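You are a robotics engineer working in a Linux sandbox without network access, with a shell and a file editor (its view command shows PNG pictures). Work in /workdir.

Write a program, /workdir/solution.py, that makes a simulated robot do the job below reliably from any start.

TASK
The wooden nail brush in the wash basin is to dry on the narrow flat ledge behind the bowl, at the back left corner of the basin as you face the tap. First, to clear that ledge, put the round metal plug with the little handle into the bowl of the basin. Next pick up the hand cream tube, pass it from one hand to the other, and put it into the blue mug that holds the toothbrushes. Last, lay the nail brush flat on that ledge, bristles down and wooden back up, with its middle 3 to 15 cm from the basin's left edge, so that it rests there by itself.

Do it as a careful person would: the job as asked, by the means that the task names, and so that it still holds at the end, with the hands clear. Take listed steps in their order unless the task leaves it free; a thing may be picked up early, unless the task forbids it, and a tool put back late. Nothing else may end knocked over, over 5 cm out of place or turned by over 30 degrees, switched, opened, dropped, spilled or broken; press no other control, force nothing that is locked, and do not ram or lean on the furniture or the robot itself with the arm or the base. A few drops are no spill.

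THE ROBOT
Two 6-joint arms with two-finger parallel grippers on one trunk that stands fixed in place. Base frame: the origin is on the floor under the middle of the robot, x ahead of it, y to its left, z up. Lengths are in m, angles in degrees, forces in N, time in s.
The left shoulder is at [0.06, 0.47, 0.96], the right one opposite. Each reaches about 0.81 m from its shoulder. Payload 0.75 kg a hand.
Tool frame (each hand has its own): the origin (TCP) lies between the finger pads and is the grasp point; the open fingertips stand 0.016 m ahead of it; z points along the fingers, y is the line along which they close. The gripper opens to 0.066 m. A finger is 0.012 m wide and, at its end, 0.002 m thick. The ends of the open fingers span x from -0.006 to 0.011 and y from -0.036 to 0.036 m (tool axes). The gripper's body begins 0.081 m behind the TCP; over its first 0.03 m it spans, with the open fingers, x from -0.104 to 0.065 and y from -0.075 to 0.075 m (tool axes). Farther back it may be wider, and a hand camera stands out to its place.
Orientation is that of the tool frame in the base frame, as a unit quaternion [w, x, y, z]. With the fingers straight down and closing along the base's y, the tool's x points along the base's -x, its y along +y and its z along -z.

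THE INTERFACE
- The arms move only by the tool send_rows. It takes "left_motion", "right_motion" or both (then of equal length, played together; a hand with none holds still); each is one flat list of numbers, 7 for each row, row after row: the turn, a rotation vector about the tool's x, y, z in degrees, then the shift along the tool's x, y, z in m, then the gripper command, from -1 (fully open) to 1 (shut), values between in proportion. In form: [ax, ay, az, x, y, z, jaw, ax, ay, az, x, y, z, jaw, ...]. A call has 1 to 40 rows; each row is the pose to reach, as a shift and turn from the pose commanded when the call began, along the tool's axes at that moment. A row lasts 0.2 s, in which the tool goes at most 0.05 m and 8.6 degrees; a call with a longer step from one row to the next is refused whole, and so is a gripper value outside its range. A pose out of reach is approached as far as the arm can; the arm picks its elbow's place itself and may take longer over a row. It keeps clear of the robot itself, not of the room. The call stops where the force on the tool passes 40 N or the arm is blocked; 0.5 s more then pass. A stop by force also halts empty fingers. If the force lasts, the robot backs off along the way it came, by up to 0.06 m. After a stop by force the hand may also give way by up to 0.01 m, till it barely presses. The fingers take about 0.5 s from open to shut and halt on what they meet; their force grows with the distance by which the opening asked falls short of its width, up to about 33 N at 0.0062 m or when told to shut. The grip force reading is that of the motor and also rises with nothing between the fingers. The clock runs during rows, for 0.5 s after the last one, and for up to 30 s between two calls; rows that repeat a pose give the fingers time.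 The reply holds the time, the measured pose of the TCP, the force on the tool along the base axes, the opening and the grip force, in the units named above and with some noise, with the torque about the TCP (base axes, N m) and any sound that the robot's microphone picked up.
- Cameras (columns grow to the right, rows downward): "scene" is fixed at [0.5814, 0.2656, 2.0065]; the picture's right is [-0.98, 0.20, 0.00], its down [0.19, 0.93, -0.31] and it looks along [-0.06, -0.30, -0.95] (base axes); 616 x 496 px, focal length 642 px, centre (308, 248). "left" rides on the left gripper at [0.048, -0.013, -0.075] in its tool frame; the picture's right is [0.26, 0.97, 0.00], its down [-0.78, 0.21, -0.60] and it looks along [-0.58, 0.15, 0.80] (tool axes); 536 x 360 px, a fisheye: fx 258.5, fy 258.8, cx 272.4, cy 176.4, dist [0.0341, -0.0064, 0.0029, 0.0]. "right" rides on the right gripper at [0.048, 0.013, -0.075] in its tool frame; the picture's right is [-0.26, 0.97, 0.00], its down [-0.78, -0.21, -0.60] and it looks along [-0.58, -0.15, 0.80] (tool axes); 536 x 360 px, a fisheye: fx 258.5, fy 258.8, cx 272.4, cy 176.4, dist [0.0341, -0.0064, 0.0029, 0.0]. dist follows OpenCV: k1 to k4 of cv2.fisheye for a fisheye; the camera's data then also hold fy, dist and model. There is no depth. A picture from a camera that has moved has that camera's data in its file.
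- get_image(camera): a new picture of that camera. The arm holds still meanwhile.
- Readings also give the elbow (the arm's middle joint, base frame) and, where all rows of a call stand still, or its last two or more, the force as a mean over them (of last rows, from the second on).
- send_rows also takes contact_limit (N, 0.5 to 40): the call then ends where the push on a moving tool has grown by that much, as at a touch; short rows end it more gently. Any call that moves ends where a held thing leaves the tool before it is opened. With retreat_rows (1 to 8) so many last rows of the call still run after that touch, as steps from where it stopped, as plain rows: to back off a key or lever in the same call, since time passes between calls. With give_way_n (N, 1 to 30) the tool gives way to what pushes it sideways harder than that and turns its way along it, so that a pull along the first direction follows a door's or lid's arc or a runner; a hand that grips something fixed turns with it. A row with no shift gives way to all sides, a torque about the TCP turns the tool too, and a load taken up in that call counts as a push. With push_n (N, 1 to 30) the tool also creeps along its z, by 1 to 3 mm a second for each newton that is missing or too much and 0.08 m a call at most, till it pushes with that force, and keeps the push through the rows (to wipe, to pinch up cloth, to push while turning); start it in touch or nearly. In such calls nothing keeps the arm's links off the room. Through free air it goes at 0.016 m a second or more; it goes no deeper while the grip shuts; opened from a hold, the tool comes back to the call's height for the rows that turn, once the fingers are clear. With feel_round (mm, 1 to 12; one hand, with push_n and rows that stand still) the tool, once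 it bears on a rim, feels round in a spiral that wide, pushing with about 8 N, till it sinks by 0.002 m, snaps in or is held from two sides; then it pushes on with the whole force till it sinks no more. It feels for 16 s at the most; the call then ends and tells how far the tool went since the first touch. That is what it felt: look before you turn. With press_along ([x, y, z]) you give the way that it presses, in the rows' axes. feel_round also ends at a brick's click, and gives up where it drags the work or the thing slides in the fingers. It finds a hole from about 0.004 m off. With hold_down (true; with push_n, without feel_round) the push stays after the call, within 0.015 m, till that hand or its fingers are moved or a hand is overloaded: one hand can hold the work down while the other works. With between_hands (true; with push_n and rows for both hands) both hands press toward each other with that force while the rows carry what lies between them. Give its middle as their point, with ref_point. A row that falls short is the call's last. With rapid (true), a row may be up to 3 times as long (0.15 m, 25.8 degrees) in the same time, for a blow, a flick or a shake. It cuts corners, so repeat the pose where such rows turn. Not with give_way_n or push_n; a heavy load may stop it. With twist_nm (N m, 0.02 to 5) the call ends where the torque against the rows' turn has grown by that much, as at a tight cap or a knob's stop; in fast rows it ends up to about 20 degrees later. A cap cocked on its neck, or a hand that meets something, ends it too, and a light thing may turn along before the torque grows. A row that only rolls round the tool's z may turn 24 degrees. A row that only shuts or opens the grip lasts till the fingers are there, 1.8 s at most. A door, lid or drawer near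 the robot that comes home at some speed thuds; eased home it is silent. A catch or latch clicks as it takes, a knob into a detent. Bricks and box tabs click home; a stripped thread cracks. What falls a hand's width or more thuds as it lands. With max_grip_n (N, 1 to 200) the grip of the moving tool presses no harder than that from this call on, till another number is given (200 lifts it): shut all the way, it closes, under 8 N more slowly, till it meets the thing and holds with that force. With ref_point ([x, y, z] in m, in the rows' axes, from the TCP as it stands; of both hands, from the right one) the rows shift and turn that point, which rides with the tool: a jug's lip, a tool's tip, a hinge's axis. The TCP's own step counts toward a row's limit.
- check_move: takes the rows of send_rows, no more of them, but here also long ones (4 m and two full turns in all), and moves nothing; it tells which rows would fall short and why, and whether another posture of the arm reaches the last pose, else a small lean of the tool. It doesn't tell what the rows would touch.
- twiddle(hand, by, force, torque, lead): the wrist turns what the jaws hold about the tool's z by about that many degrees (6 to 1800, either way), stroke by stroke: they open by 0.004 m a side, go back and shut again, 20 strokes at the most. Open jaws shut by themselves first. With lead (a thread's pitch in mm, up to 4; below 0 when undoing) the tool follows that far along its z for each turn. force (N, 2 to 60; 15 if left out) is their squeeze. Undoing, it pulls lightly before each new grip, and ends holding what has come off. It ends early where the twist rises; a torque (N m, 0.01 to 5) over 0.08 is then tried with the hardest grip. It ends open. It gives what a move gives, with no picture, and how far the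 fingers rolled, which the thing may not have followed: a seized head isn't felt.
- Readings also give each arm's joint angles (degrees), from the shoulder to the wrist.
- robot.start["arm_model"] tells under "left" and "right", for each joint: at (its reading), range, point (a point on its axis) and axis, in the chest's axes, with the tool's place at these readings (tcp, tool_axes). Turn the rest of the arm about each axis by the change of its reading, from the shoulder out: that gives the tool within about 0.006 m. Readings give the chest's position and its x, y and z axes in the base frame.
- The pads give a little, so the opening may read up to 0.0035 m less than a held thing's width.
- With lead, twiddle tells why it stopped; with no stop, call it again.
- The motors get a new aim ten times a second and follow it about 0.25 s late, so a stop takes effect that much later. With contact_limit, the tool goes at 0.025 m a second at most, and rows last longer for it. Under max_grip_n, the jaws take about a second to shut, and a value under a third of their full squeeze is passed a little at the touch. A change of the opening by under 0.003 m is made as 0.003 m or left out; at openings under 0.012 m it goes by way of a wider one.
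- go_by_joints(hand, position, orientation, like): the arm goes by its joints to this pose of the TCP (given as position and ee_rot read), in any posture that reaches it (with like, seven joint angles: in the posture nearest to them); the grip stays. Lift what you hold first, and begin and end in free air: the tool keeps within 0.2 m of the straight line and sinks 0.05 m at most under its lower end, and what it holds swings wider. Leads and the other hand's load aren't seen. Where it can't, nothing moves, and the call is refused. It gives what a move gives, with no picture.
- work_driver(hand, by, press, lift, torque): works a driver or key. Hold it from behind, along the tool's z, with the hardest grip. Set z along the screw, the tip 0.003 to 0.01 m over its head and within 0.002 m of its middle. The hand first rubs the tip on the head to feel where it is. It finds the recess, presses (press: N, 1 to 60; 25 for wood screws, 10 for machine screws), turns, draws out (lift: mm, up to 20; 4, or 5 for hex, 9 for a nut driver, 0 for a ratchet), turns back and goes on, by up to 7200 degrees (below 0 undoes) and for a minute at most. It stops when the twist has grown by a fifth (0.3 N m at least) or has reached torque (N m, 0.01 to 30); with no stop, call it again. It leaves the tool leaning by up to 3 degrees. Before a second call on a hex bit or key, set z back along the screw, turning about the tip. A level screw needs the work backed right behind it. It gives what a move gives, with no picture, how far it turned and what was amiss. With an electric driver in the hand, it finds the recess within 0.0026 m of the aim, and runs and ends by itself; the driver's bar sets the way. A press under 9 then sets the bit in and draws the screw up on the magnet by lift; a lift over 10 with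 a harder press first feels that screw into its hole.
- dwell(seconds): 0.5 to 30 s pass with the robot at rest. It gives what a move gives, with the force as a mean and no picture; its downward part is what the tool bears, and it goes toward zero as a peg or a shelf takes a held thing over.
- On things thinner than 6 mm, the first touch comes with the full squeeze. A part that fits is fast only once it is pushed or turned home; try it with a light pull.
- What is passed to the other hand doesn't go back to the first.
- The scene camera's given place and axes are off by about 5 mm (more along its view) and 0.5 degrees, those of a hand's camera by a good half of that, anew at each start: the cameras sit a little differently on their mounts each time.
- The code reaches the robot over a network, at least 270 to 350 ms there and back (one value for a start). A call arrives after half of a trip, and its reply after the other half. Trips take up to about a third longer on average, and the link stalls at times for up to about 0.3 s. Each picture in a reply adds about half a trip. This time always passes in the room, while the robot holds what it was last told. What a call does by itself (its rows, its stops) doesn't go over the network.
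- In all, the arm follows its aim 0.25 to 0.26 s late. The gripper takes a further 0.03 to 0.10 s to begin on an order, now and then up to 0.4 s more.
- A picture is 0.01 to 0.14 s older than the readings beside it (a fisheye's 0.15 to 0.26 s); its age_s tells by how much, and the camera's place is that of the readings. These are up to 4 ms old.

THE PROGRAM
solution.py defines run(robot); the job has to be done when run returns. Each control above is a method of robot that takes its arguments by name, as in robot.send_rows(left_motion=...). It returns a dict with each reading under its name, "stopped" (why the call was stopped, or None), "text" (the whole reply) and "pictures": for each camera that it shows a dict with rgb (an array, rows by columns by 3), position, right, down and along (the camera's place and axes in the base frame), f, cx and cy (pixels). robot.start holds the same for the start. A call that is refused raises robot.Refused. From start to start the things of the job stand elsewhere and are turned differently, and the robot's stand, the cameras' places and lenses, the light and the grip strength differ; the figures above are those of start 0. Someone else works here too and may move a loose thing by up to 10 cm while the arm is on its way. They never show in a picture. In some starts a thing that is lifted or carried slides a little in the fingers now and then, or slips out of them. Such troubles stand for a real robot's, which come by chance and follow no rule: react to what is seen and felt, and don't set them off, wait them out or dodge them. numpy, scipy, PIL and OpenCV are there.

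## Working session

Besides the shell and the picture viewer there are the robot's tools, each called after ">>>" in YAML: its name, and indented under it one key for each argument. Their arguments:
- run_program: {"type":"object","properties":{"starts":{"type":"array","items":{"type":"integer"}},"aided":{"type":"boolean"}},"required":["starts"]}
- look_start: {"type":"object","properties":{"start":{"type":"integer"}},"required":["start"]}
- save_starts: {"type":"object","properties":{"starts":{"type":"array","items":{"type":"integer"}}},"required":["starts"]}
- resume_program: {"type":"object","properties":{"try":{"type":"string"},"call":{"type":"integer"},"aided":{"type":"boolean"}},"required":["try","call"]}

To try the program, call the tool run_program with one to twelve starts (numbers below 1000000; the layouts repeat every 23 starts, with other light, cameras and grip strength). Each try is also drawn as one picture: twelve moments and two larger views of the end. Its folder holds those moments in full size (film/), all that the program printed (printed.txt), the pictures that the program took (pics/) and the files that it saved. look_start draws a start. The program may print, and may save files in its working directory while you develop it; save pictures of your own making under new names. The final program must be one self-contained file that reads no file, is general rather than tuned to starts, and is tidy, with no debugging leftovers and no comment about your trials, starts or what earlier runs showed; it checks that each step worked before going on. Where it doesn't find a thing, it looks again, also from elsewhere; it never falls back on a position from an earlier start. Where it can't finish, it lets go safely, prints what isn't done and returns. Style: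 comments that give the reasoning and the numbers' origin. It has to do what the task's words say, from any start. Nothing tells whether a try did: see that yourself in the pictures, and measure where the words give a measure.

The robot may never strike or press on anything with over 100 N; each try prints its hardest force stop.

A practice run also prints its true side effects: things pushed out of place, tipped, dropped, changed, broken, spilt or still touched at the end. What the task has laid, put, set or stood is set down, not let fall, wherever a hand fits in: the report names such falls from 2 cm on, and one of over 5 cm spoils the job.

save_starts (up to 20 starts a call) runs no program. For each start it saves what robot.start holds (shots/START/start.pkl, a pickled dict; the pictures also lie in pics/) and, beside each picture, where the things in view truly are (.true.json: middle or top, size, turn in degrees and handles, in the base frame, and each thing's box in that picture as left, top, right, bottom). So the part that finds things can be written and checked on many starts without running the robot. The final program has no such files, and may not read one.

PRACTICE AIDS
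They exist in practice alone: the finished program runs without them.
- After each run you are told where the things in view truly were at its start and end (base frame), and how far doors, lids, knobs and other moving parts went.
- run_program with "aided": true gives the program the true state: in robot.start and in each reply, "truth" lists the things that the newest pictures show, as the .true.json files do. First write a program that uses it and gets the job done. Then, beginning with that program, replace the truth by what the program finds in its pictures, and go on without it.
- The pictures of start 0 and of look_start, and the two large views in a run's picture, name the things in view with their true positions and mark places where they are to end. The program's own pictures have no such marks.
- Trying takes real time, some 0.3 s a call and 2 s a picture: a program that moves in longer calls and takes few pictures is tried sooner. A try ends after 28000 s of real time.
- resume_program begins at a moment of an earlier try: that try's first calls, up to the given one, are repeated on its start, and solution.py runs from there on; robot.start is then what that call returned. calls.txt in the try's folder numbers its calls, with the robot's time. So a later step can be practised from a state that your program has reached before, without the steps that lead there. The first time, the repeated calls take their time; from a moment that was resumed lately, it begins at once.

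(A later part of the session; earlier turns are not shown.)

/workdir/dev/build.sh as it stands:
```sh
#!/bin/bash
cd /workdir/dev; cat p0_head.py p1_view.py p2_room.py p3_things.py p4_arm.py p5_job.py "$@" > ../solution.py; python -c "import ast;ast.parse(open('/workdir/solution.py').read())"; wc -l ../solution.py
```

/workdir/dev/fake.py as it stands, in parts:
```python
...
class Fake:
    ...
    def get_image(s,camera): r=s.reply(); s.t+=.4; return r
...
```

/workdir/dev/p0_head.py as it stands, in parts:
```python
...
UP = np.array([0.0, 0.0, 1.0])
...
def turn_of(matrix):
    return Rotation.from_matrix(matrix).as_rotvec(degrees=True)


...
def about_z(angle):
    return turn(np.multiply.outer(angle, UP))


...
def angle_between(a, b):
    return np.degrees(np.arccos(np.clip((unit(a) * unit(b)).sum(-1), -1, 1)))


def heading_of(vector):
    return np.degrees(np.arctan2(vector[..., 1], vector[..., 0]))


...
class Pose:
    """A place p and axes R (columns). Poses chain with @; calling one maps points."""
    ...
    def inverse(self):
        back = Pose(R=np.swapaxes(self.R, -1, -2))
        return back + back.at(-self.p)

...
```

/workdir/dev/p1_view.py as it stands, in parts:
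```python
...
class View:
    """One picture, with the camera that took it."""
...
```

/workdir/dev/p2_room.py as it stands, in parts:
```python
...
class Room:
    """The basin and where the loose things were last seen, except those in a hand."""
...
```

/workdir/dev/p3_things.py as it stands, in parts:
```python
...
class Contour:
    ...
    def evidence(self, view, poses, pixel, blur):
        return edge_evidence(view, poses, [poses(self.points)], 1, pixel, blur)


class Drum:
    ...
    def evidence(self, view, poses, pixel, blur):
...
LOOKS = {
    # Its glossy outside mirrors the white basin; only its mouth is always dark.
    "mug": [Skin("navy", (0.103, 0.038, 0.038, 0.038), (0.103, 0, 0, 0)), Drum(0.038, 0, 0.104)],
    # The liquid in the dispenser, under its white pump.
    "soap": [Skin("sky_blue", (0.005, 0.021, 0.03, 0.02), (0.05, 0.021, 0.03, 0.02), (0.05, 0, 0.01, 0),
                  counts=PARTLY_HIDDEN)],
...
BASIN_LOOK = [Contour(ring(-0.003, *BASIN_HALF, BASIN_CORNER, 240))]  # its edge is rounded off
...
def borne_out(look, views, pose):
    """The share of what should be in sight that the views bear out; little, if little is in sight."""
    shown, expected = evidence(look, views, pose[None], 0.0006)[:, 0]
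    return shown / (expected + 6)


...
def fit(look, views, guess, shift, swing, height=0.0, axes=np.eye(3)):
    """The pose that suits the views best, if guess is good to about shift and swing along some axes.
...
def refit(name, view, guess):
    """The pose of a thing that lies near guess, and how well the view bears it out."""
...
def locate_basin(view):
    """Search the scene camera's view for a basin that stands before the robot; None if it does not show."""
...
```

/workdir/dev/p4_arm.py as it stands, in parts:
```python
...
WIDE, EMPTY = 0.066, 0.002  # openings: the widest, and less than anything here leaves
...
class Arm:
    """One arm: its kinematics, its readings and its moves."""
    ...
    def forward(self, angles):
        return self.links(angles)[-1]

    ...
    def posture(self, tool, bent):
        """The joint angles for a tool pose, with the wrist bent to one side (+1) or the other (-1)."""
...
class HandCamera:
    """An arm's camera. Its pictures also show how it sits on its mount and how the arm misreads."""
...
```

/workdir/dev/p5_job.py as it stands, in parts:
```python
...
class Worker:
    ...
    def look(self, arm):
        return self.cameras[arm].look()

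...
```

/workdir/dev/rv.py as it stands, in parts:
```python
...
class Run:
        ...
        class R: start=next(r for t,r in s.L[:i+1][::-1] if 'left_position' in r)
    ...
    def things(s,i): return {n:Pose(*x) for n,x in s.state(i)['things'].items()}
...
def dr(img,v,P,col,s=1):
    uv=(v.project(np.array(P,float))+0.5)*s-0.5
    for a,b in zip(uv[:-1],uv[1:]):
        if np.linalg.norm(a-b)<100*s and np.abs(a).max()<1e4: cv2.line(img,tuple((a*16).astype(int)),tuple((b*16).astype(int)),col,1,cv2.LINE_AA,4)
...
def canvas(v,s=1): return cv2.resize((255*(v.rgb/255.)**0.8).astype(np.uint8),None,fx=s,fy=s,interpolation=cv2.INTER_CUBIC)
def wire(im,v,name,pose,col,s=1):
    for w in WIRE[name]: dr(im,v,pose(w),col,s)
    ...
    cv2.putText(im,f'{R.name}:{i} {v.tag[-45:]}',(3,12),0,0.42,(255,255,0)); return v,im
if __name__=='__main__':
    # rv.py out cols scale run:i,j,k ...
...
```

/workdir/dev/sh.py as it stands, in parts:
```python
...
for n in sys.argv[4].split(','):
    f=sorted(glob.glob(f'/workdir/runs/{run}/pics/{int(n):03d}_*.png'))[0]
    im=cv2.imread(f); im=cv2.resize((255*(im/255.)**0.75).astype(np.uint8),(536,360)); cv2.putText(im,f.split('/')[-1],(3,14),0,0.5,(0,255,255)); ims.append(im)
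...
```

View /tmp/a.png

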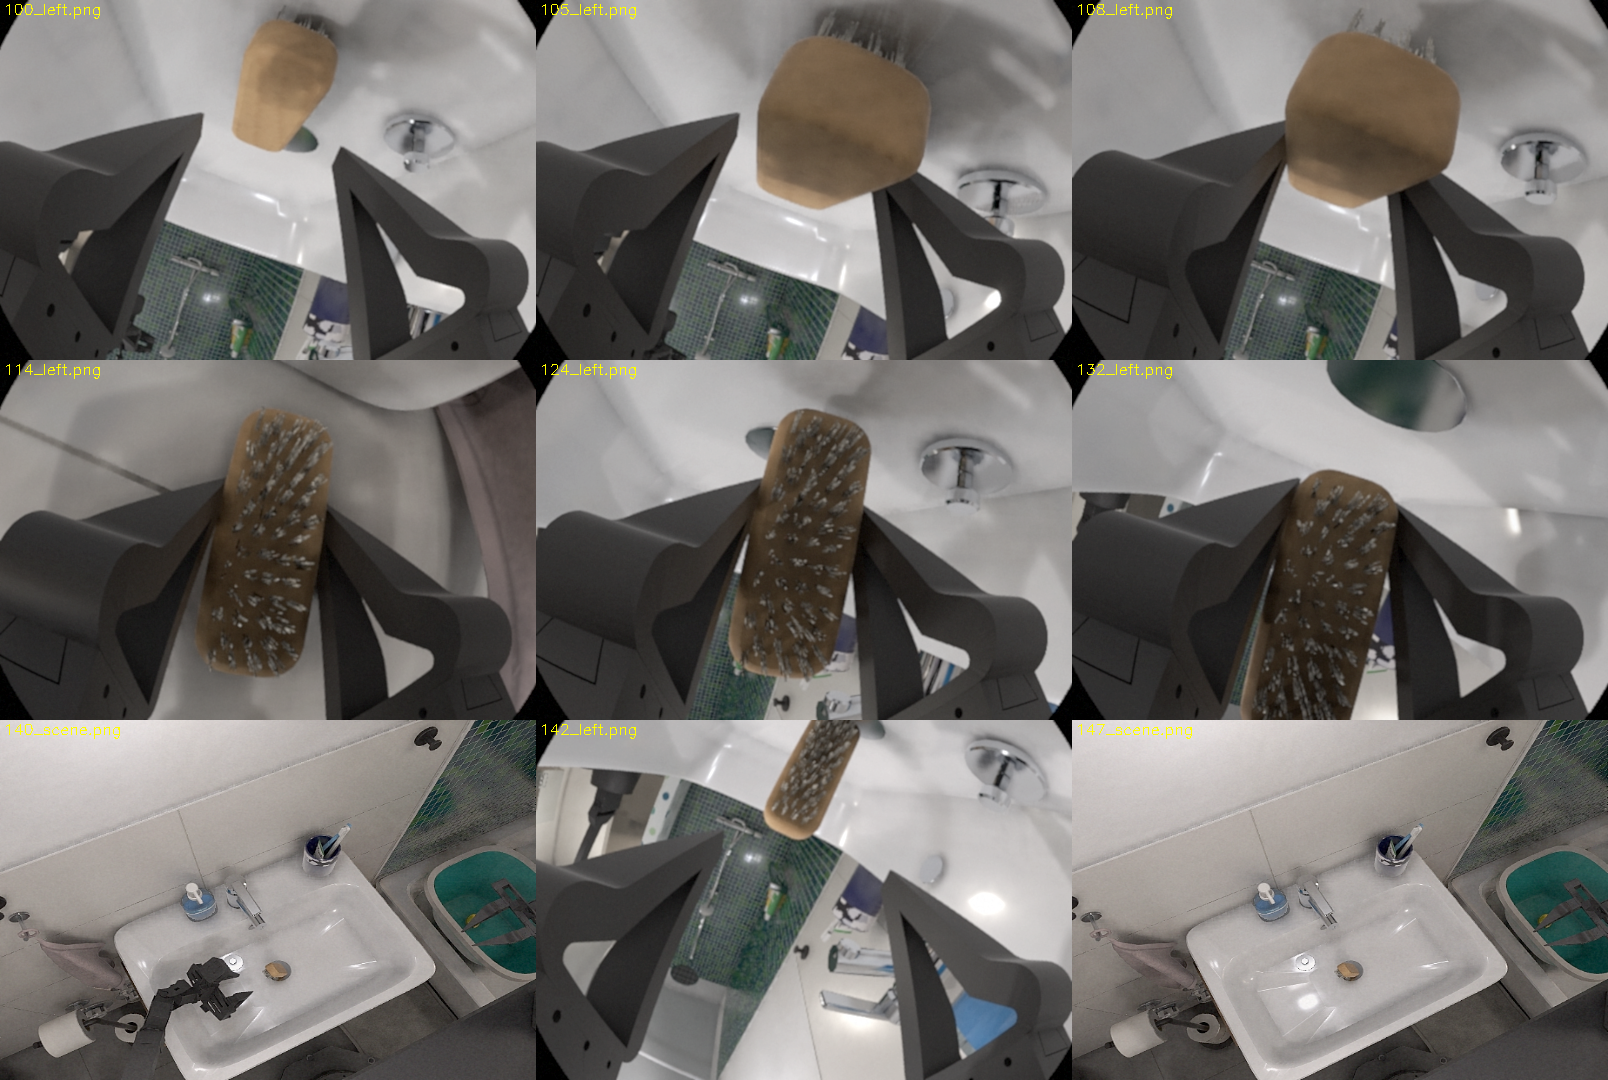

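View /tmp/b.png

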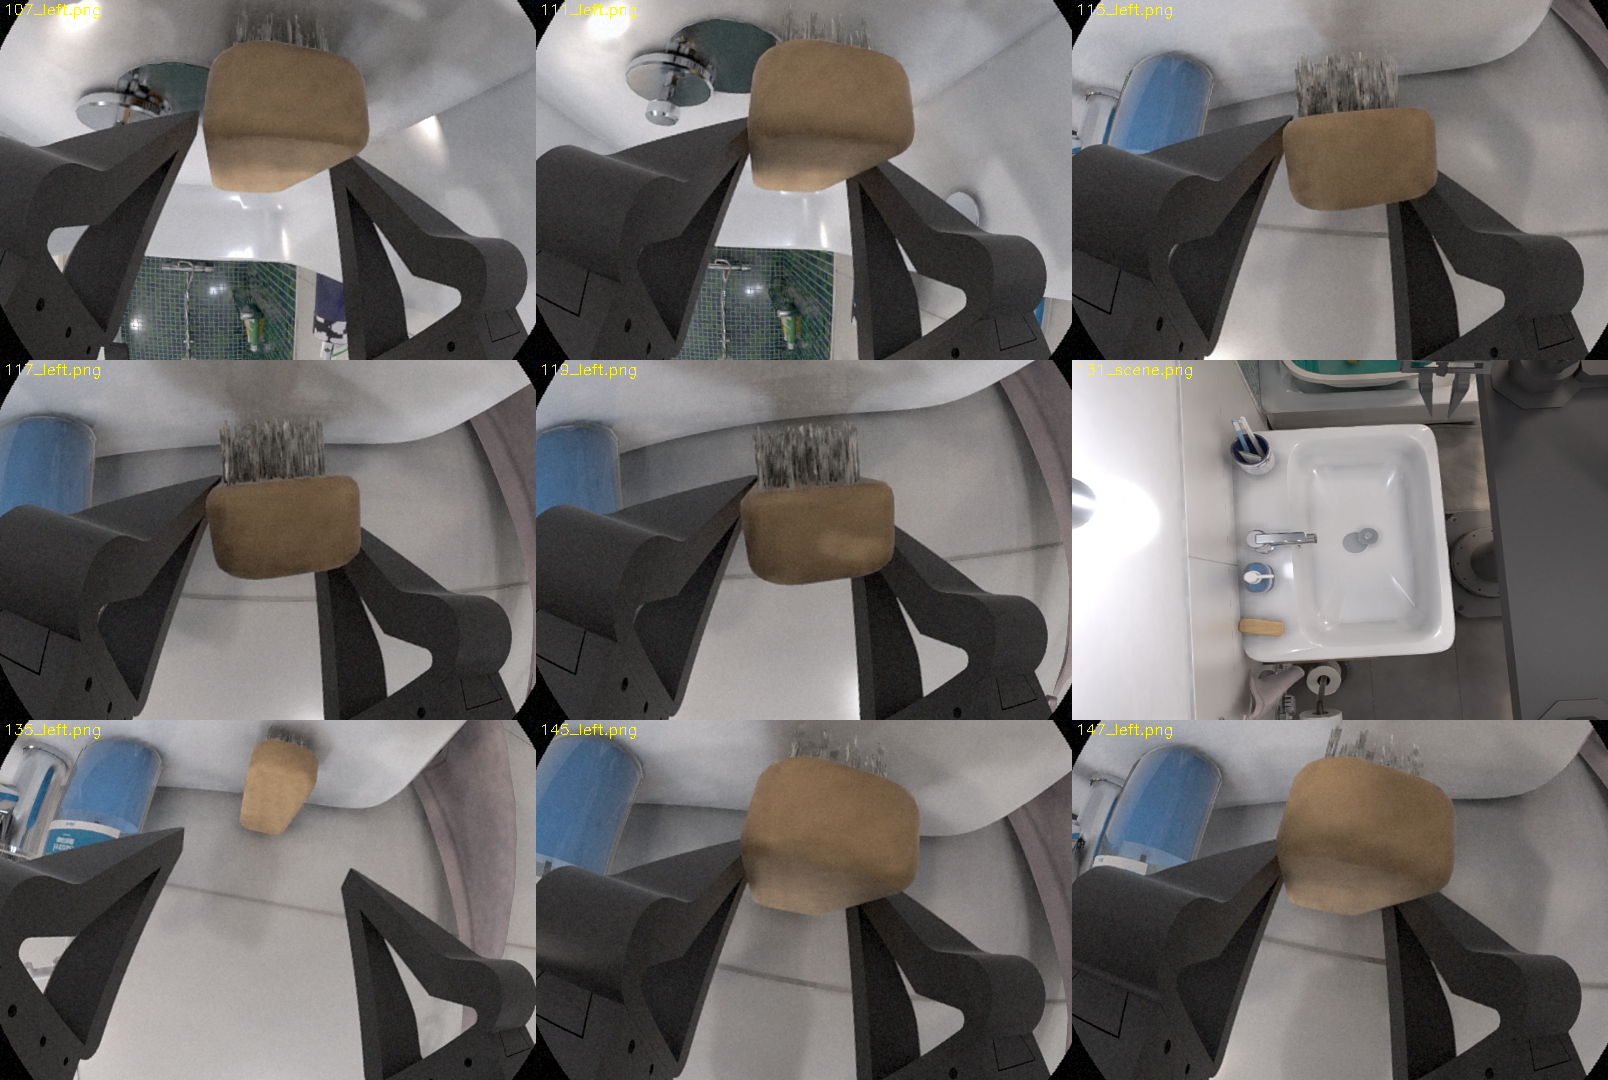

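```bash
cd /workdir; cat > solution.py <<'E'
def run(robot):
    r = robot.start
    for k in ("time_s", "stopped", "left_position", "left_ee_rot", "left_contact_force", "left_grip_width", "left_grip_force", "left_joint angles"):
        print(k, r.get(k))
    for c in ("left", "scene"):
        r = robot.get_image(camera=c)
        print([(t["name"], t.get("centre"), t.get("tilt"), t.get("turn")) for t in r.get("truth", []) if t["name"] == "nail brush"])
E
```

```text
(no output)
```

>>> resume_program:
  try: "029_start59"
  call: 86
  aided: true

```text
start 59: the program ran to its end; ended at 221 s after 2 calls; force stops 0; side effects: nail brush is still touched; nail brush doesn't lie flat; picture: runs/030_start59/film.png
truly, at the start (base frame, m): plug middle [0.694, 0.262, 0.824], turned 5.0 degrees; wash basin top [0.467, -0.007, 0.706], turned -90.0 degrees; cream tube middle [0.689, 0.182, 0.874], turned 22.0 degrees; toothbrush mug middle [0.686, -0.222, 0.865], turned -90.0 degrees; nail brush middle [0.46, 0.08, 0.723], turned -90.0 degrees; basin ledge top [0.682, 0.203, 0.812], turned -90.0 degrees; basin tap middle [0.663, -0.007, 0.925], turned to -0.0 degrees (shut 0.0, open 28.0); sea breeze hand soap pump middle [0.682, 0.081, 0.974], slid to -0.0 (shut 0.0, open 0.012)
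truly, at the end (base frame, m): plug middle [0.554, 0.078, 0.718], turned -43.0 degrees; wash basin top [0.467, -0.007, 0.706], turned -90.0 degrees; cream tube middle [0.676, -0.212, 0.879], turned 161.0 degrees; toothbrush mug middle [0.685, -0.225, 0.865], turned -87.0 degrees; nail brush middle [0.704, 0.221, 0.889], turned -142.0 degrees; basin ledge top [0.682, 0.203, 0.812], turned -90.0 degrees; soap dispenser middle [0.688, 0.081, 0.879], turned -90.0 degrees; sea breeze hand soap pump middle [0.682, 0.081, 0.974], slid to -0.0 (shut 0.0, open 0.012); hand towel middle [0.695, 0.377, 0.754], its own corners [[0.699, 0.376, 1.007], [0.739, 0.318, 0.745], [0.677, 0.405, 0.55], [0.739, 0.385, 0.66]], 10% lying open; hand towel loop middle [0.703, 0.376, 1.033], turned -90.0 degrees; basin tap middle [0.663, -0.007, 0.925], turned to -0.0 degrees (shut 0.0, open 28.0); toothbrush middle [0.677, -0.245, 0.906], turned -93.0 degrees; toothbrush middle [0.693, -0.239, 0.899], turned -98.0 degrees
truly, parts that move: basin tap turns from 0 (shut) to 28 (open) degrees: -0 at the start, -0 to -0 on the way, -0 at the end; sea breeze hand soap pump slides from 0 (shut) to 12 (open) mm: -0 at the start, -0 to -0 on the way, -0 at the end; extractor fan switch turns from 0 (shut) to 7 (open) degrees: -0 at the start, -0 to -0 on the way, -0 at the end; basin light switch turns from 0 (shut) to 7 (open) degrees: 7 at the start, 7 to 7 on the way, 7 at the end; pendant light switch turns from 0 (shut) to 7 (open) degrees: 7 at the start, 7 to 7 on the way, 7 at the end
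time_s 219.7
stopped None
left_position [0.7019, 0.2222, 0.8877]
left_ee_rot [0.332, 0.038, 0.936, -0.115]
left_contact_force [-26.5, 8.6, -0.4]
left_grip_width 0.035
left_grip_force 30.1
left_joint angles [21.1, 49.2, 0.0, 54.8, 0.2, 34.9, 16.3]
[('nail brush', [0.704, 0.221, 0.889], 101, None)]
[('nail brush', [0.704, 0.221, 0.889], 101, None)]
```

>>> resume_program:
  try: "029_start59"
  call: 87
  aided: true

```text
start 59: the program ran to its end; ended at 223 s after 2 calls; force stops 1, the hardest at 40 N; side effects: nail brush is still touched; nail brush doesn't lie flat; picture: runs/031_start59/film.png
truly, at the start (base frame, m): plug middle [0.694, 0.262, 0.824], turned 5.0 degrees; wash basin top [0.467, -0.007, 0.706], turned -90.0 degrees; cream tube middle [0.689, 0.182, 0.874], turned 22.0 degrees; toothbrush mug middle [0.686, -0.222, 0.865], turned -90.0 degrees; nail brush middle [0.46, 0.08, 0.723], turned -90.0 degrees; basin ledge top [0.682, 0.203, 0.812], turned -90.0 degrees; basin tap middle [0.663, -0.007, 0.925], turned to -0.0 degrees (shut 0.0, open 28.0); sea breeze hand soap pump middle [0.682, 0.081, 0.974], slid to -0.0 (shut 0.0, open 0.012)
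truly, at the end (base frame, m): plug middle [0.554, 0.078, 0.718], turned -43.0 degrees; wash basin top [0.467, -0.007, 0.706], turned -90.0 degrees; cream tube middle [0.676, -0.212, 0.879], turned 161.0 degrees; toothbrush mug middle [0.685, -0.225, 0.865], turned -87.0 degrees; nail brush middle [0.719, 0.218, 0.883], turned -116.0 degrees; basin ledge top [0.682, 0.203, 0.812], turned -90.0 degrees; soap dispenser middle [0.688, 0.081, 0.879], turned -90.0 degrees; sea breeze hand soap pump middle [0.682, 0.081, 0.974], slid to -0.0 (shut 0.0, open 0.012); hand towel middle [0.695, 0.377, 0.754], its own corners [[0.699, 0.376, 1.007], [0.739, 0.318, 0.745], [0.677, 0.405, 0.55], [0.739, 0.385, 0.66]], 10% lying open; hand towel loop middle [0.703, 0.376, 1.033], turned -90.0 degrees; basin tap middle [0.663, -0.007, 0.925], turned to -0.0 degrees (shut 0.0, open 28.0); toothbrush middle [0.677, -0.245, 0.906], turned -93.0 degrees; toothbrush middle [0.693, -0.239, 0.899], turned -98.0 degrees
truly, parts that move: basin tap turns from 0 (shut) to 28 (open) degrees: -0 at the start, -0 to -0 on the way, -0 at the end; sea breeze hand soap pump slides from 0 (shut) to 12 (open) mm: -0 at the start, -0 to -0 on the way, -0 at the end
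time_s 221.5
stopped stopped in row 4 (left hand): the force on the tool passed its limit at 40 N (the readings are from after the stop); the commanded pose is now the measured one
left_position [0.719, 0.2186, 0.8819]
left_ee_rot [0.332, 0.031, 0.936, -0.117]
left_contact_force [17.8, -8.7, 4.1]
left_grip_width 0.035
left_grip_force 30.0
left_joint angles [20.7, 54.5, 0.0, 45.8, 0.7, 38.6, 16.5]
[('nail brush', [0.719, 0.218, 0.883], 94, None)]
[('nail brush', [0.719, 0.218, 0.883], 94, None)]
```

>>> save_starts:
  starts: [59,54]

```text
shots/59: start.pkl, pics/000_scene.true.json, pics/000_right.true.json, pics/000_left.true.json
shots/54: start.pkl, pics/000_scene.true.json, pics/000_right.true.json, pics/000_left.true.json
```

```bash
cd /workdir/dev; ./build.sh; cat ../runs/029_start59/pics/108_left.json; echo; cat p2_room.py; sed -n 1,200p p0_head.py
```

```text
1866 ../solution.py
{"position": [0.452, 0.1639, 0.783], "right": [0.9256, 0.1849, -0.3301], "down": [0.3647, -0.2038, 0.9085], "along": [0.1007, -0.9614, -0.2561], "f": 258.5, "cx": 272.4, "cy": 176.4, "fy": 258.8, "dist": [0.0341, -0.0064, 0.0029, 0.0], "model": "fisheye", "age_s": 0.252}


# ---------------------------------------------------------------- the room

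# The basin's own frame lies in the middle of its top, x towards the wall. Its measures, and
# those of the things, were taken from pictures.
RIM_HEIGHT, BOWL_DEPTH = 0.812, 0.106
BASIN_HALF, BASIN_CORNER = np.array([0.227, 0.299]), 0.05
LEDGE_EDGE, WALL = 0.107, 0.230
BOWL_MIDDLE = np.array([-0.048, 0, -BOWL_DEPTH])
DRAIN = 0.013  # ahead of the bowl's middle
LEFT_LEDGE, RIGHT_LEDGE = np.array([0.16, 0.2, 0]), np.array([0.16, -0.2, 0])
FLOOR_HALF, BOWL_SLOPE = np.array([0.105, 0.21]), 0.5  # its flat floor; run over rise of its sides

# Blocks as (lowest corner, highest corner, rounding of the upright edges).
FIXTURES = [((WALL - 0.006, -2, -1), (1, 2, 2), 0),  # nearer than it is: the arm is stiff that way
            ((0.139, -0.028, 0), (0.195, 0.028, 0.135), 0.027),  # tap
            ((0.048, -0.018, 0.055), (0.19, 0.018, 0.145), 0.01),  # its spout and lever
            ((0.115, 0.325, -0.3), (WALL, 0.45, 0.25), 0.03),  # towel
            ((0.2, 0.42, 0.28), (WALL, 0.58, 0.38), 0),  # light switches
            ((-1, -2, -1), (-0.26, 2, 0.02), 0)]  # the robot's table

# A thing's frame lies in the middle of its foot, x along its longer side.
BLOCKS = {
    "plug": [((-0.024, -0.024, 0), (0.024, 0.024, 0.004), 0.024),
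             ((-0.008, -0.008, 0), (0.008, 0.008, 0.024), 0.008)],
    "tube": [((-0.017, -0.016, 0), (0.017, 0.016, 0.07), 0.015),
             ((-0.022, -0.008, 0.07), (0.022, 0.008, 0.125), 0.007)],
    "brush": [((-0.048, -0.018, 0), (0.048, 0.018, 0.034), 0.01)],
    "soap": [((-0.025, -0.036, 0), (0.025, 0.036, 0.134), 0.02),
             ((-0.045, -0.02, 0.134), (0.018, 0.02, 0.172), 0.01)],
    "mug": [((-0.039, -0.039, 0), (0.039, 0.039, 0.105), 0.039),
            ((-0.013, -0.047, 0.105), (0.013, -0.018, 0.138), 0),  # the toothbrushes lean to the right
            ((-0.013, -0.064, 0.138), (0.013, -0.034, 0.172), 0)]}

# What moves is a set of balls (x, y, z, radius). A finger's y counts outward from its pad.
FINGER_BALLS = np.array([[0.003, 0.002, 0.015, 0.003], [0.003, 0.004, 0.005, 0.006], [0.003, 0.008, -0.008, 0.008],
                         [0.002, 0.012, -0.022, 0.012], [0.003, 0.023, -0.038, 0.021], [-0.003, 0.02, -0.06, 0.02]])
GRIPPER_BALLS = np.array(
    [[x, y, -0.096, 0.018] for x in (-0.024, 0, 0.024) for y in (-0.06, -0.03, 0, 0.03, 0.06)]  # rail
    + [[x, y, -0.101, 0.022] for x in (-0.058, -0.086) for y in (-0.007, 0.007)]  # housing
    + [[0.048, y, -0.09, 0.022] for y in (-0.008, 0.008)]  # camera
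    + [[0, 0, z, 0.042] for z in (-0.135, -0.17, -0.205)])
LOAD_BALLS = {"plug": np.array([[x, y, 0.008, 0.008] for x in (-0.012, 0.012) for y in (-0.012, 0.012)]),
              "tube": np.array([[0, 0, z, 0.016] for z in (0.014, 0.04, 0.065, 0.09, 0.11)]),
              "brush": np.array([[x, 0, 0.018, 0.018] for x in (-0.032, 0, 0.032)])}


def block_gap(points, low, high, rounding):
    """The distance of points from a block; negative inside it."""
    out = np.maximum(low - points, points - high)
    plan = out[..., :2] + rounding
    beside = length(np.maximum(plan, 0)) + np.minimum(plan.max(-1), 0) - rounding
    both = np.stack([beside, out[..., 2]], -1)
    return length(np.maximum(both, 0)) + np.minimum(both.max(-1), 0)


class Balls:
    """A moving body, with the margin that each of its balls should keep."""

    def __init__(self, places, radii, margins):
        self.places, self.radii, self.margins = places, radii, margins

    def distance(self, points):
        return (length(points[..., :, None, :] - self.places[..., None, :, :]) - self.radii).min(-1)

    def crowding(self, obstacle, wider=0.0):
        """A cost for passing close to the room or another body: 4 for each ball that touches it."""
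        margins = self.margins + wider
        return 4 * np.square(shortfall(obstacle.distance(self.places) - self.radii, margins) / margins).sum(-1)


class Room:
    """The basin and where the loose things were last seen, except those in a hand."""

    def __init__(self, basin):
        self.basin = basin
        self.things = {}

    def distance(self, places, but=None):
        local = (places - self.basin.p) @ self.basin.R
        bowl = local - BOWL_MIDDLE
        to_sides = (FLOOR_HALF + BOWL_SLOPE * bowl[..., 2:] - np.abs(bowl[..., :2])).min(-1)
        inside = np.minimum(bowl[..., 2], to_sides / np.hypot(1, BOWL_SLOPE))
        gap = np.maximum(block_gap(local, (*-BASIN_HALF, -1), (*BASIN_HALF, 0), BASIN_CORNER), inside)
        for block in FIXTURES:
            gap = np.minimum(gap, block_gap(local, *block))
        for name, thing in self.things.items():
            local = (places - thing.p) @ thing.R
            for block in BLOCKS[name] if name != but else []:
                gap = np.minimum(gap, block_gap(local, *block))
        return gap

    @contextmanager
    def supposing(self, name, pose):
        """For the length of the block, a thing lies elsewhere; with None, it is gone."""
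        things = self.things
        self.things = {other: thing for other, thing in {**things, name: pose}.items() if thing is not None}
        yield
        self.things = things

    def mark(self, name):
        return self.things[name].at(MARKS[name] * UP)

    def settled(self, name):
        """A thing as it must be resting. In the pictures, its height and its tilt trade against each other."""
        thing, mark = self.things[name], self.mark(name)
        spins = about_z(np.arange(0, 360, 5 if name in ROUND else 180))
        rests = [rest @ Pose(R=spin) for rest in RESTS[name] for spin in spins]
        rest = max(rests, key=lambda rest: rest.R[2] @ thing.R[2])
        beneath = [*mark[:2], RIM_HEIGHT - BOWL_DEPTH * self.in_bowl(mark)]
        return Pose(beneath, about_z(heading_of((thing.R @ rest.R.T)[:, 0]))) @ rest

    def past_others(self, name, view):
        """A view with whatever stands close in front of a thing masked out."""
        mark, eye = self.mark(name), view.camera.p
        for other, thing in self.things.items():
            if length(self.mark(other) - mark) < 0.12 and length(self.mark(other) - eye) < length(mark - eye):
                for low, high, rounding in BLOCKS[other]:
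                    middle = np.add(low, high) * [0.5, 0.5, 0]
                    ends = [middle + ring(z, *(high - middle)[:2], rounding, 12) for z in (low[2], high[2])]
                    view = view.past(thing(ends))
        return view

    def in_bowl(self, point):
        local = self.basin.inverse().at(point)
        return bool((np.abs(local - BOWL_MIDDLE)[:2] < FLOOR_HALF + 0.045).all() and local[2] < -0.03)

    def spots(self, name):
        """Points 5 mm apart on all that is free for a thing to lie on: the basin's top and the bowl's floor."""
        x, y = grid(*(np.arange(-half, half, 0.005) for half in BASIN_HALF))
        out = (np.abs(np.c_[x, y] - BOWL_MIDDLE[:2]) - FLOOR_HALF).max(-1)
        spots = self.basin(np.vstack([np.c_[x, y, 0 * x][out > 0.045], np.c_[x, y, 0 * x - BOWL_DEPTH][out < 0.02]]))
        return spots[self.distance(spots + 0.03 * UP, but=name) > -0.002]
"""Put the plug into the bowl, pass the tube from hand to hand into the mug, and lay the brush on the ledge.

Things are found by fitting simple models of their edges and colours to the pictures. The arms read
their own joints some degrees wrong, so every grasp is led by the hand's camera, step by step. Each
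pose is the least awkward of many, judged by the joints' ranges and by a rough model of the room that
hangs on the basin. Whatever goes wrong raises Trouble; the step then begins anew from what is seen.
"""
import itertools
from contextlib import contextmanager
from functools import cache, cached_property, partial
from typing import NamedTuple

import cv2
import numpy as np
from scipy.spatial.transform import Rotation


class Trouble(Exception):
    """A step did not go as it should."""


@contextmanager
def reported(doing):
    """Print any trouble, and go on after the block."""
    try:
        yield
    except Trouble as trouble:
        print(f"Trouble in {doing}: {trouble}.")


# ---------------------------------------------------------------- geometry
# Lengths are in m and angles in degrees. Nearly everything takes whole arrays of cases at once.

UP = np.array([0.0, 0.0, 1.0])


def turn(vector):
    """Rotation matrices for rotation vectors."""
    matrices = Rotation.from_rotvec(np.array(vector, float).reshape(-1, 3), degrees=True).as_matrix()
    return matrices.reshape(np.shape(vector) + (3,))


def turn_of(matrix):
    return Rotation.from_matrix(matrix).as_rotvec(degrees=True)


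def about_x(angle):
    return turn(np.multiply.outer(angle, [1, 0, 0]))


def about_y(angle):
    return turn(np.multiply.outer(angle, [0, 1, 0]))


def about_z(angle):
    return turn(np.multiply.outer(angle, UP))


def length(vector):
    return np.linalg.norm(vector, axis=-1)


def unit(vector):
    return vector / (length(vector)[..., None] + 1e-12)


def angle_between(a, b):
    return np.degrees(np.arccos(np.clip((unit(a) * unit(b)).sum(-1), -1, 1)))


def heading_of(vector):
    return np.degrees(np.arctan2(vector[..., 1], vector[..., 0]))


def wrap(angle, period=360):
    return (angle + period / 2) % period - period / 2


def shortfall(value, wanted):
    return np.maximum(wanted - value, 0)


def grid(*ranges):
    """All combinations of the ranges, as one column for each."""
    return np.array(list(itertools.product(*ranges)), float).T


class Pose:
    """A place p and axes R (columns). Poses chain with @; calling one maps points."""

    def __init__(self, p=(0, 0, 0), R=np.eye(3)):
        cases = np.broadcast_shapes(np.shape(p)[:-1], np.shape(R)[:-2])
        self.p = np.broadcast_to(p, cases + (3,)).astype(float)
        self.R = np.broadcast_to(R, cases + (3, 3)).astype(float)
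        self.x, self.y, self.z = np.moveaxis(self.R, -1, 0)

    def __matmul__(self, other):
        return Pose(self.at(other.p), self.R @ other.R)

    def __add__(self, shift):
        return Pose(self.p + shift, self.R)

    def __getitem__(self, index):
        return Pose(self.p[index], self.R[index])

    def __call__(self, points):
        return np.asarray(points, float) @ np.swapaxes(self.R, -1, -2) + self.p[..., None, :]

    def at(self, point):
        return self.p + (self.R @ np.asarray(point, float)[..., None])[..., 0]

    def inverse(self):
        back = Pose(R=np.swapaxes(self.R, -1, -2))
        return back + back.at(-self.p)

    def line_to(self, goal, shares):
        swing = turn_of(goal.R @ self.R.T)
        return Pose(self.p + np.outer(shares, goal.p - self.p), turn(np.outer(shares, swing)) @ self.R)


def search(score, start, spread, rounds=18, crowd=150):
    """Maximise score (rows of numbers -> values) by drawing ever closer round the best fifth."""
    random = np.random.default_rng(0)
    mean, cover = np.array(start, float), np.diag(np.square(np.array(spread, float)))
    best, best_value = mean, score(mean[None])[0]
    floor = cover * 1e-6
    for _ in range(rounds):
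        rows = mean + random.standard_normal((crowd, len(mean))) @ np.linalg.cholesky(cover + floor).T
        values = score(rows)
        order = np.argsort(-values)[:crowd // 5]
        if values[order[0]] > best_value:
            best, best_value = rows[order[0]], values[order[0]]
        weights = np.log(len(order) + 1) - np.log(np.arange(1, len(order) + 1))
        weights /= weights.sum()
        steps = rows[order] - mean
        cover = 0.3 * cover + 0.7 * (steps.T * weights) @ steps
        mean = mean + weights @ steps
    return best, best_value
```

```bash
cd /workdir/dev; export OMP_NUM_THREADS=1 OPENBLAS_NUM_THREADS=1; cat > t62.py <<'E'
from rv import *
import json
from PIL import Image
def replay(run,start,openings,upto):
    S=pickle.load(open(f'/workdir/shots/{start}/start.pkl','rb'))
    d=f'/workdir/runs/{run}/pics/'
    def pic(f):
        j=json.load(open(f[:-4]+'.json')); j['rgb']=np.array(Image.open(f).convert('RGB')); return j
    class Rob:
        start=S; cur=None
        def get_image(s,camera): return {'pictures':{camera:s.cur}}
    rob=Rob(); arm=Arm(rob,'left'); mount=arm.forward(arm.reading).inverse()@View(S['pictures']['left']).camera
    room=Room(locate_basin(View(S['pictures']['scene'])))
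    cam=None; out={}
    for f in sorted(glob.glob(d+'*_left.png'))[1:]:
        n=int(f.split('/')[-1][:3])
        if n>upto: break
        rob.cur=pic(f); tool=View(rob.cur).camera@mount.inverse(); arm.reading=arm.posture(tool,1); arm.opening=openings.get(n,WIDE)
        if cam is None: cam=HandCamera(arm,room); continue
        v=cam.look()
        if n==7:
            b=fit(BASIN_LOOK,[v],room.basin,(0.008,0.008,0),0); print('basin',room.basin.p,b.p,borne_out(BASIN_LOOK,[v],b)); room.basin=b
        out[n]=v,arm.tool
        print(n,arm.misreading[3:],cam.mount_shift*1000,(arm.tool.p-tool.p)*1000,arm.tool.p)
    return out,room
if __name__=='__main__':
    out,room=replay('029_start59',59,{16:.046,19:.046,21:.046,25:.012,29:.012,32:.012,41:.033,46:.052,49:.052,51:.052,100:.054,103:.054,105:.054,108:.035,114:.035,124:.035,132:.035},132)
    pickle.dump(({n:(v.picture,(v.camera.p,v.camera.R),v.open_view,(t.p,t.R)) for n,(v,t) in out.items()},(room.basin.p,room.basin.R)),open('/tmp/r59.pkl','wb'))
    room.things['brush']=Pose([0.46,0.08,0.706],about_z(-90)); ims=[]
    for n in (98,100,103,105):
        v,tool=out[n]; t,s=refit('brush',v,room.things['brush']); room.things['brush']=t; print(n,t.p,heading_of(t.x),angle_between(t.z,UP),s)
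        im=canvas(v); wire(im,v,'brush',t,(0,255,0)); ims.append(im)
    hold=tool.inverse()@t; print('hold',hold.p,hold.inverse().p); between = hold.p - hold.z * (hold.p @ hold.z); hold=hold+[0,-between[1],0]
    for n in (108,114):
        v,tool=out[n]; pads=hold.inverse().p[2]
        th=fit(LOOKS['brush'],[v],tool@hold,(0.007,0.002,0.006),(3,10,3),pads,tool.R); s=borne_out(LOOKS['brush'],[v],th)
        im=canvas(v); wire(im,v,'brush',tool@hold,(0,255,0)); wire(im,v,'brush',th,(255,0,255)); ims.append(im)
        print(n,s,(tool.inverse()@th).inverse().p,turn_of((tool.inverse()@th).R@hold.R.T))
        if s>0.7*.45: hold=tool.inverse()@th
    sheet(ims,3,'/tmp/a.png')
E
python t62.py
```

```text
basin [0.566 0.009 0.812] [ 0.573 -0.005  0.812] 0.14781492986035719
7 [ 0.877  1.057 -0.348] [1.826 0.813 3.818] [ 0.652  0.168 -1.383] [0.564 0.258 0.991]
10 [ 0.791  0.812 -0.407] [1.826 0.813 3.818] [ 0.602  0.813 -0.29 ] [0.63  0.268 0.929]
14 [ 0.775  0.714 -0.423] [1.826 0.813 3.818] [ 1.069  0.158 -0.323] [0.619 0.27  0.911]
16 [ 0.833  0.648 -0.417] [1.826 0.813 3.818] [ 0.979 -0.286 -0.272] [0.651 0.266 0.876]
19 [ 0.802  0.661 -0.423] [1.826 0.813 3.818] [ 0.866 -0.145 -0.434] [0.67  0.267 0.854]
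21 [ 0.802  0.638 -0.43 ] [1.826 0.813 3.818] [ 0.701 -0.253 -0.484] [0.694 0.263 0.836]
25 [ 0.82   0.644 -0.426] [1.826 0.813 3.818] [ 0.562 -0.284 -0.588] [0.694 0.264 0.857]
29 [ 0.868  0.542 -0.441] [1.826 0.813 3.818] [-2.585 -3.043 -0.848] [0.554 0.071 0.768]
32 [ 0.961  0.436 -0.437] [1.826 0.813 3.818] [-2.323 -2.003 -1.439] [0.557 0.071 0.768]
41 [ 0.95   0.435 -0.441] [1.826 0.813 3.818] [-2.089 -2.123 -1.236] [0.531 0.146 0.811]
44 [ 0.903  0.466 -0.461] [1.826 0.813 3.818] [-1.263 -4.07  -0.329] [0.625 0.243 0.901]
46 [ 0.922  0.432 -0.466] [1.826 0.813 3.818] [-1.714 -4.063 -0.658] [0.661 0.209 0.879]
49 [ 0.934  0.355 -0.464] [1.826 0.813 3.818] [-1.961 -3.923 -0.861] [0.674 0.193 0.865]
51 [ 0.924  0.38  -0.459] [1.826 0.813 3.818] [-2.101 -3.896 -0.974] [0.688 0.179 0.852]
82 [ 0.904  0.328 -0.403] [1.826 0.813 3.818] [-2.196 -1.261 -2.792] [0.564 0.051 1.013]
98 [ 0.903  0.243 -0.391] [1.826 0.813 3.818] [-2.141 -0.309 -1.552] [0.473 0.167 0.819]
100 [ 0.941  0.258 -0.421] [1.826 0.813 3.818] [-2.478 -0.454 -1.562] [0.465 0.112 0.775]
103 [ 0.936  0.229 -0.425] [1.826 0.813 3.818] [-2.583 -0.456 -1.534] [0.461 0.094 0.753]
105 [ 0.952  0.236 -0.44 ] [1.826 0.813 3.818] [-2.733 -0.485 -1.552] [0.458 0.079 0.735]
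108 [ 0.934  0.224 -0.435] [1.826 0.813 3.818] [-2.574 -0.378 -1.578] [0.457 0.078 0.755]
114 [ 0.938  0.184 -0.416] [1.826 0.813 3.818] [-0.336 -1.24   0.395] [0.726 0.233 0.902]
124 [ 0.908  0.19  -0.411] [1.826 0.813 3.818] [-2.951 -1.381 -1.3  ] [0.484 0.071 0.763]
132 [ 0.929  0.2   -0.42 ] [1.826 0.813 3.818] [-3.64  -1.464 -1.576] [0.481 0.    0.765]
98 [0.458 0.08  0.706] -90.33498464294763 0.18747319779251592 0.8572155913627664
100 [0.458 0.081 0.705] -90.29668312418889 0.08754253249098684 0.8707494521145047
103 [0.459 0.079 0.704] -90.46034894408376 0.3897887060114078 0.8715461056256777
105 [0.459 0.079 0.704] -90.46034894408376 0.3897887060114078 0.9265436560960275
hold [0.02  0.006 0.023] [ 0.    -0.001  0.031]
108 0.9398847447814214 [0.001 0.001 0.03 ] [0.684 0.378 0.138]
114 0.3786978580387321 [-0.003  0.003  0.018] [ 0.805  8.634 -1.886]
```

View /tmp/a.png

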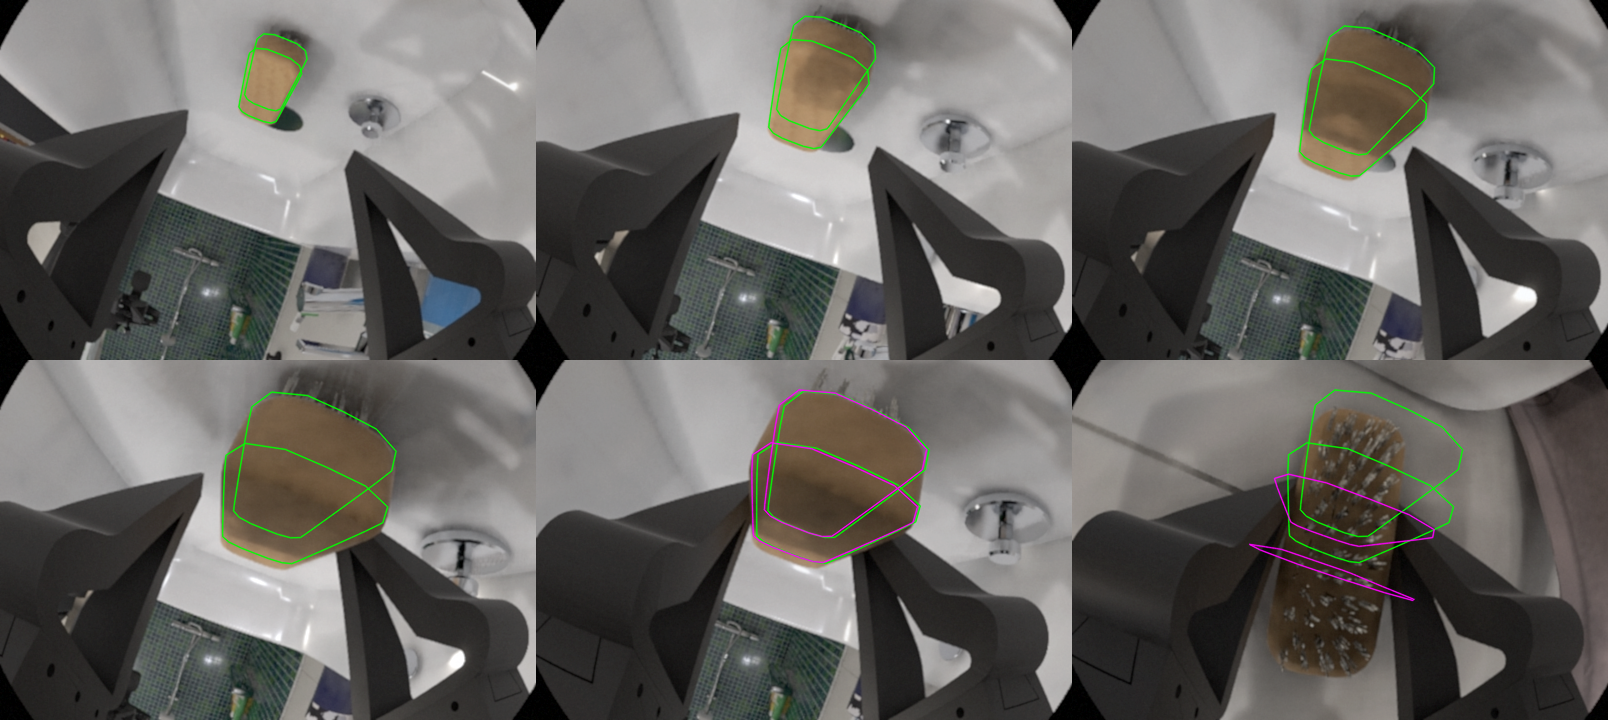

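>>> save_starts:
  starts: [1000,1001,1002,1003,1004,1005,1006,1007,1008,1009,1010,1011,1012,1013,1014,1015,1016,1017,1018,1019]

```text
shots/1000: start.pkl, pics/000_scene.true.json, pics/000_right.true.json, pics/000_left.true.json
shots/1001: start.pkl, pics/000_scene.true.json, pics/000_right.true.json, pics/000_left.true.json
shots/1002: start.pkl, pics/000_scene.true.json, pics/000_right.true.json, pics/000_left.true.json
shots/1003: start.pkl, pics/000_scene.true.json, pics/000_right.true.json, pics/000_left.true.json
shots/1004: start.pkl, pics/000_scene.true.json, pics/000_right.true.json, pics/000_left.true.json
shots/1005: start.pkl, pics/000_scene.true.json, pics/000_right.true.json, pics/000_left.true.json
shots/1006: start.pkl, pics/000_scene.true.json, pics/000_right.true.json, pics/000_left.true.json
shots/1007: start.pkl, pics/000_scene.true.json, pics/000_right.true.json, pics/000_left.true.json
shots/1008: start.pkl, pics/000_scene.true.json, pics/000_right.true.json, pics/000_left.true.json
shots/1009: start.pkl, pics/000_scene.true.json, pics/000_right.true.json, pics/000_left.true.json
shots/1010: start.pkl, pics/000_scene.true.json, pics/000_right.true.json, pics/000_left.true.json
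shots/1011: start.pkl, pics/000_scene.true.json, pics/000_right.true.json, pics/000_left.true.json
shots/1012: start.pkl, pics/000_scene.true.json, pics/000_right.true.json, pics/000_left.true.json
shots/1013: start.pkl, pics/000_scene.true.json, pics/000_right.true.json, pics/000_left.true.json
shots/1014: start.pkl, pics/000_scene.true.json, pics/000_right.true.json, pics/000_left.true.json
shots/1015: start.pkl, pics/000_scene.true.json, pics/000_right.true.json, pics/000_left.true.json
shots/1016: start.pkl, pics/000_scene.true.json, pics/000_right.true.json, pics/000_left.true.json
shots/1017: start.pkl, pics/000_scene.true.json, pics/000_right.true.json, pics/000_left.true.json
shots/1018: start.pkl, pics/000_scene.true.json, pics/000_right.true.json, pics/000_left.true.json
shots/1019: start.pkl, pics/000_scene.true.json, pics/000_right.true.json, pics/000_left.true.json
```

>>> save_starts:
  starts: [1020,1021,1022,1023,1024,1025,1026,1027,1028,1029,1030,1031,1032,1033,1034,1035,1036,1037,1038,1039]

```text
shots/1020: start.pkl, pics/000_scene.true.json, pics/000_right.true.json, pics/000_left.true.json
shots/1021: start.pkl, pics/000_scene.true.json, pics/000_right.true.json, pics/000_left.true.json
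shots/1022: start.pkl, pics/000_scene.true.json, pics/000_right.true.json, pics/000_left.true.json
shots/1023: start.pkl, pics/000_scene.true.json, pics/000_right.true.json, pics/000_left.true.json
shots/1024: start.pkl, pics/000_scene.true.json, pics/000_right.true.json, pics/000_left.true.json
shots/1025: start.pkl, pics/000_scene.true.json, pics/000_right.true.json, pics/000_left.true.json
shots/1026: start.pkl, pics/000_scene.true.json, pics/000_right.true.json, pics/000_left.true.json
shots/1027: start.pkl, pics/000_scene.true.json, pics/000_right.true.json, pics/000_left.true.json
shots/1028: start.pkl, pics/000_scene.true.json, pics/000_right.true.json, pics/000_left.true.json
shots/1029: start.pkl, pics/000_scene.true.json, pics/000_right.true.json, pics/000_left.true.json
shots/1030: start.pkl, pics/000_scene.true.json, pics/000_right.true.json, pics/000_left.true.json
shots/1031: start.pkl, pics/000_scene.true.json, pics/000_right.true.json, pics/000_left.true.json
shots/1032: start.pkl, pics/000_scene.true.json, pics/000_right.true.json, pics/000_left.true.json
shots/1033: start.pkl, pics/000_scene.true.json, pics/000_right.true.json, pics/000_left.true.json
shots/1034: start.pkl, pics/000_scene.true.json, pics/000_right.true.json, pics/000_left.true.json
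shots/1035: start.pkl, pics/000_scene.true.json, pics/000_right.true.json, pics/000_left.true.json
shots/1036: start.pkl, pics/000_scene.true.json, pics/000_right.true.json, pics/000_left.true.json
shots/1037: start.pkl, pics/000_scene.true.json, pics/000_right.true.json, pics/000_left.true.json
shots/1038: start.pkl, pics/000_scene.true.json, pics/000_right.true.json, pics/000_left.true.json
shots/1039: start.pkl, pics/000_scene.true.json, pics/000_right.true.json, pics/000_left.true.json
```

```bash
cd /workdir/dev; export OMP_NUM_THREADS=1 OPENBLAS_NUM_THREADS=1; ls ../shots | sort -n | tr '\n' ' '; cat > t63.py <<'E'
from rv import *
S=pickle.load(open('/workdir/shots/59/start.pkl','rb')); v=View(S['pictures']['scene'])
b=locate_basin(v); print(b.p,heading_of(b.x),borne_out(BASIN_LOOK,[v],b))
t=fit(BASIN_LOOK,[v],Pose([0.512,-0.007,0.812]),(0.01,0.01,0),(0,0,1.5)); print(t.p,heading_of(t.x),borne_out(BASIN_LOOK,[v],t))
for d in (0.004,0.002,0.0006): print(d,evidence(BASIN_LOOK,[v],b[None],d)[0],evidence(BASIN_LOOK,[v],t[None],d)[0])
im=canvas(v,2); raw=im.copy(); dr(im,v,b(BASIN_LOOK[0].points),(255,0,0),2); dr(im,v,t(BASIN_LOOK[0].points),(0,255,0),2)
sheet([raw[200:,100:1100],im[200:,100:1100]],2,'/tmp/a.png')
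E
python t63.py
```

```text
0 1 2 3 4 5 6 7 8 9 10 11 12 13 14 15 16 17 18 19 20 21 22 23 24 25 26 27 28 29 30 31 32 33 34 35 36 37 38 39 54 59 1000 1001 1002 1003 1004 1005 1006 1007 1008 1009 1010 1011 1012 1013 1014 1015 1016 1017 1018 1019 1020 1021 1022 1023 1024 1025 1026 1027 1028 1029 1030 1031 1032 1033 1034 1035 1036 1037 1038 1039 [0.566 0.009 0.812] 0.10083399085199413 0.45697838934642293
[0.517 0.009 0.812] 0.5750999326605959 0.5456273518717242
0.004 [152.758] [157.86]
0.002 [125.837] [147.777]
0.0006 [119.59] [138.379]
```

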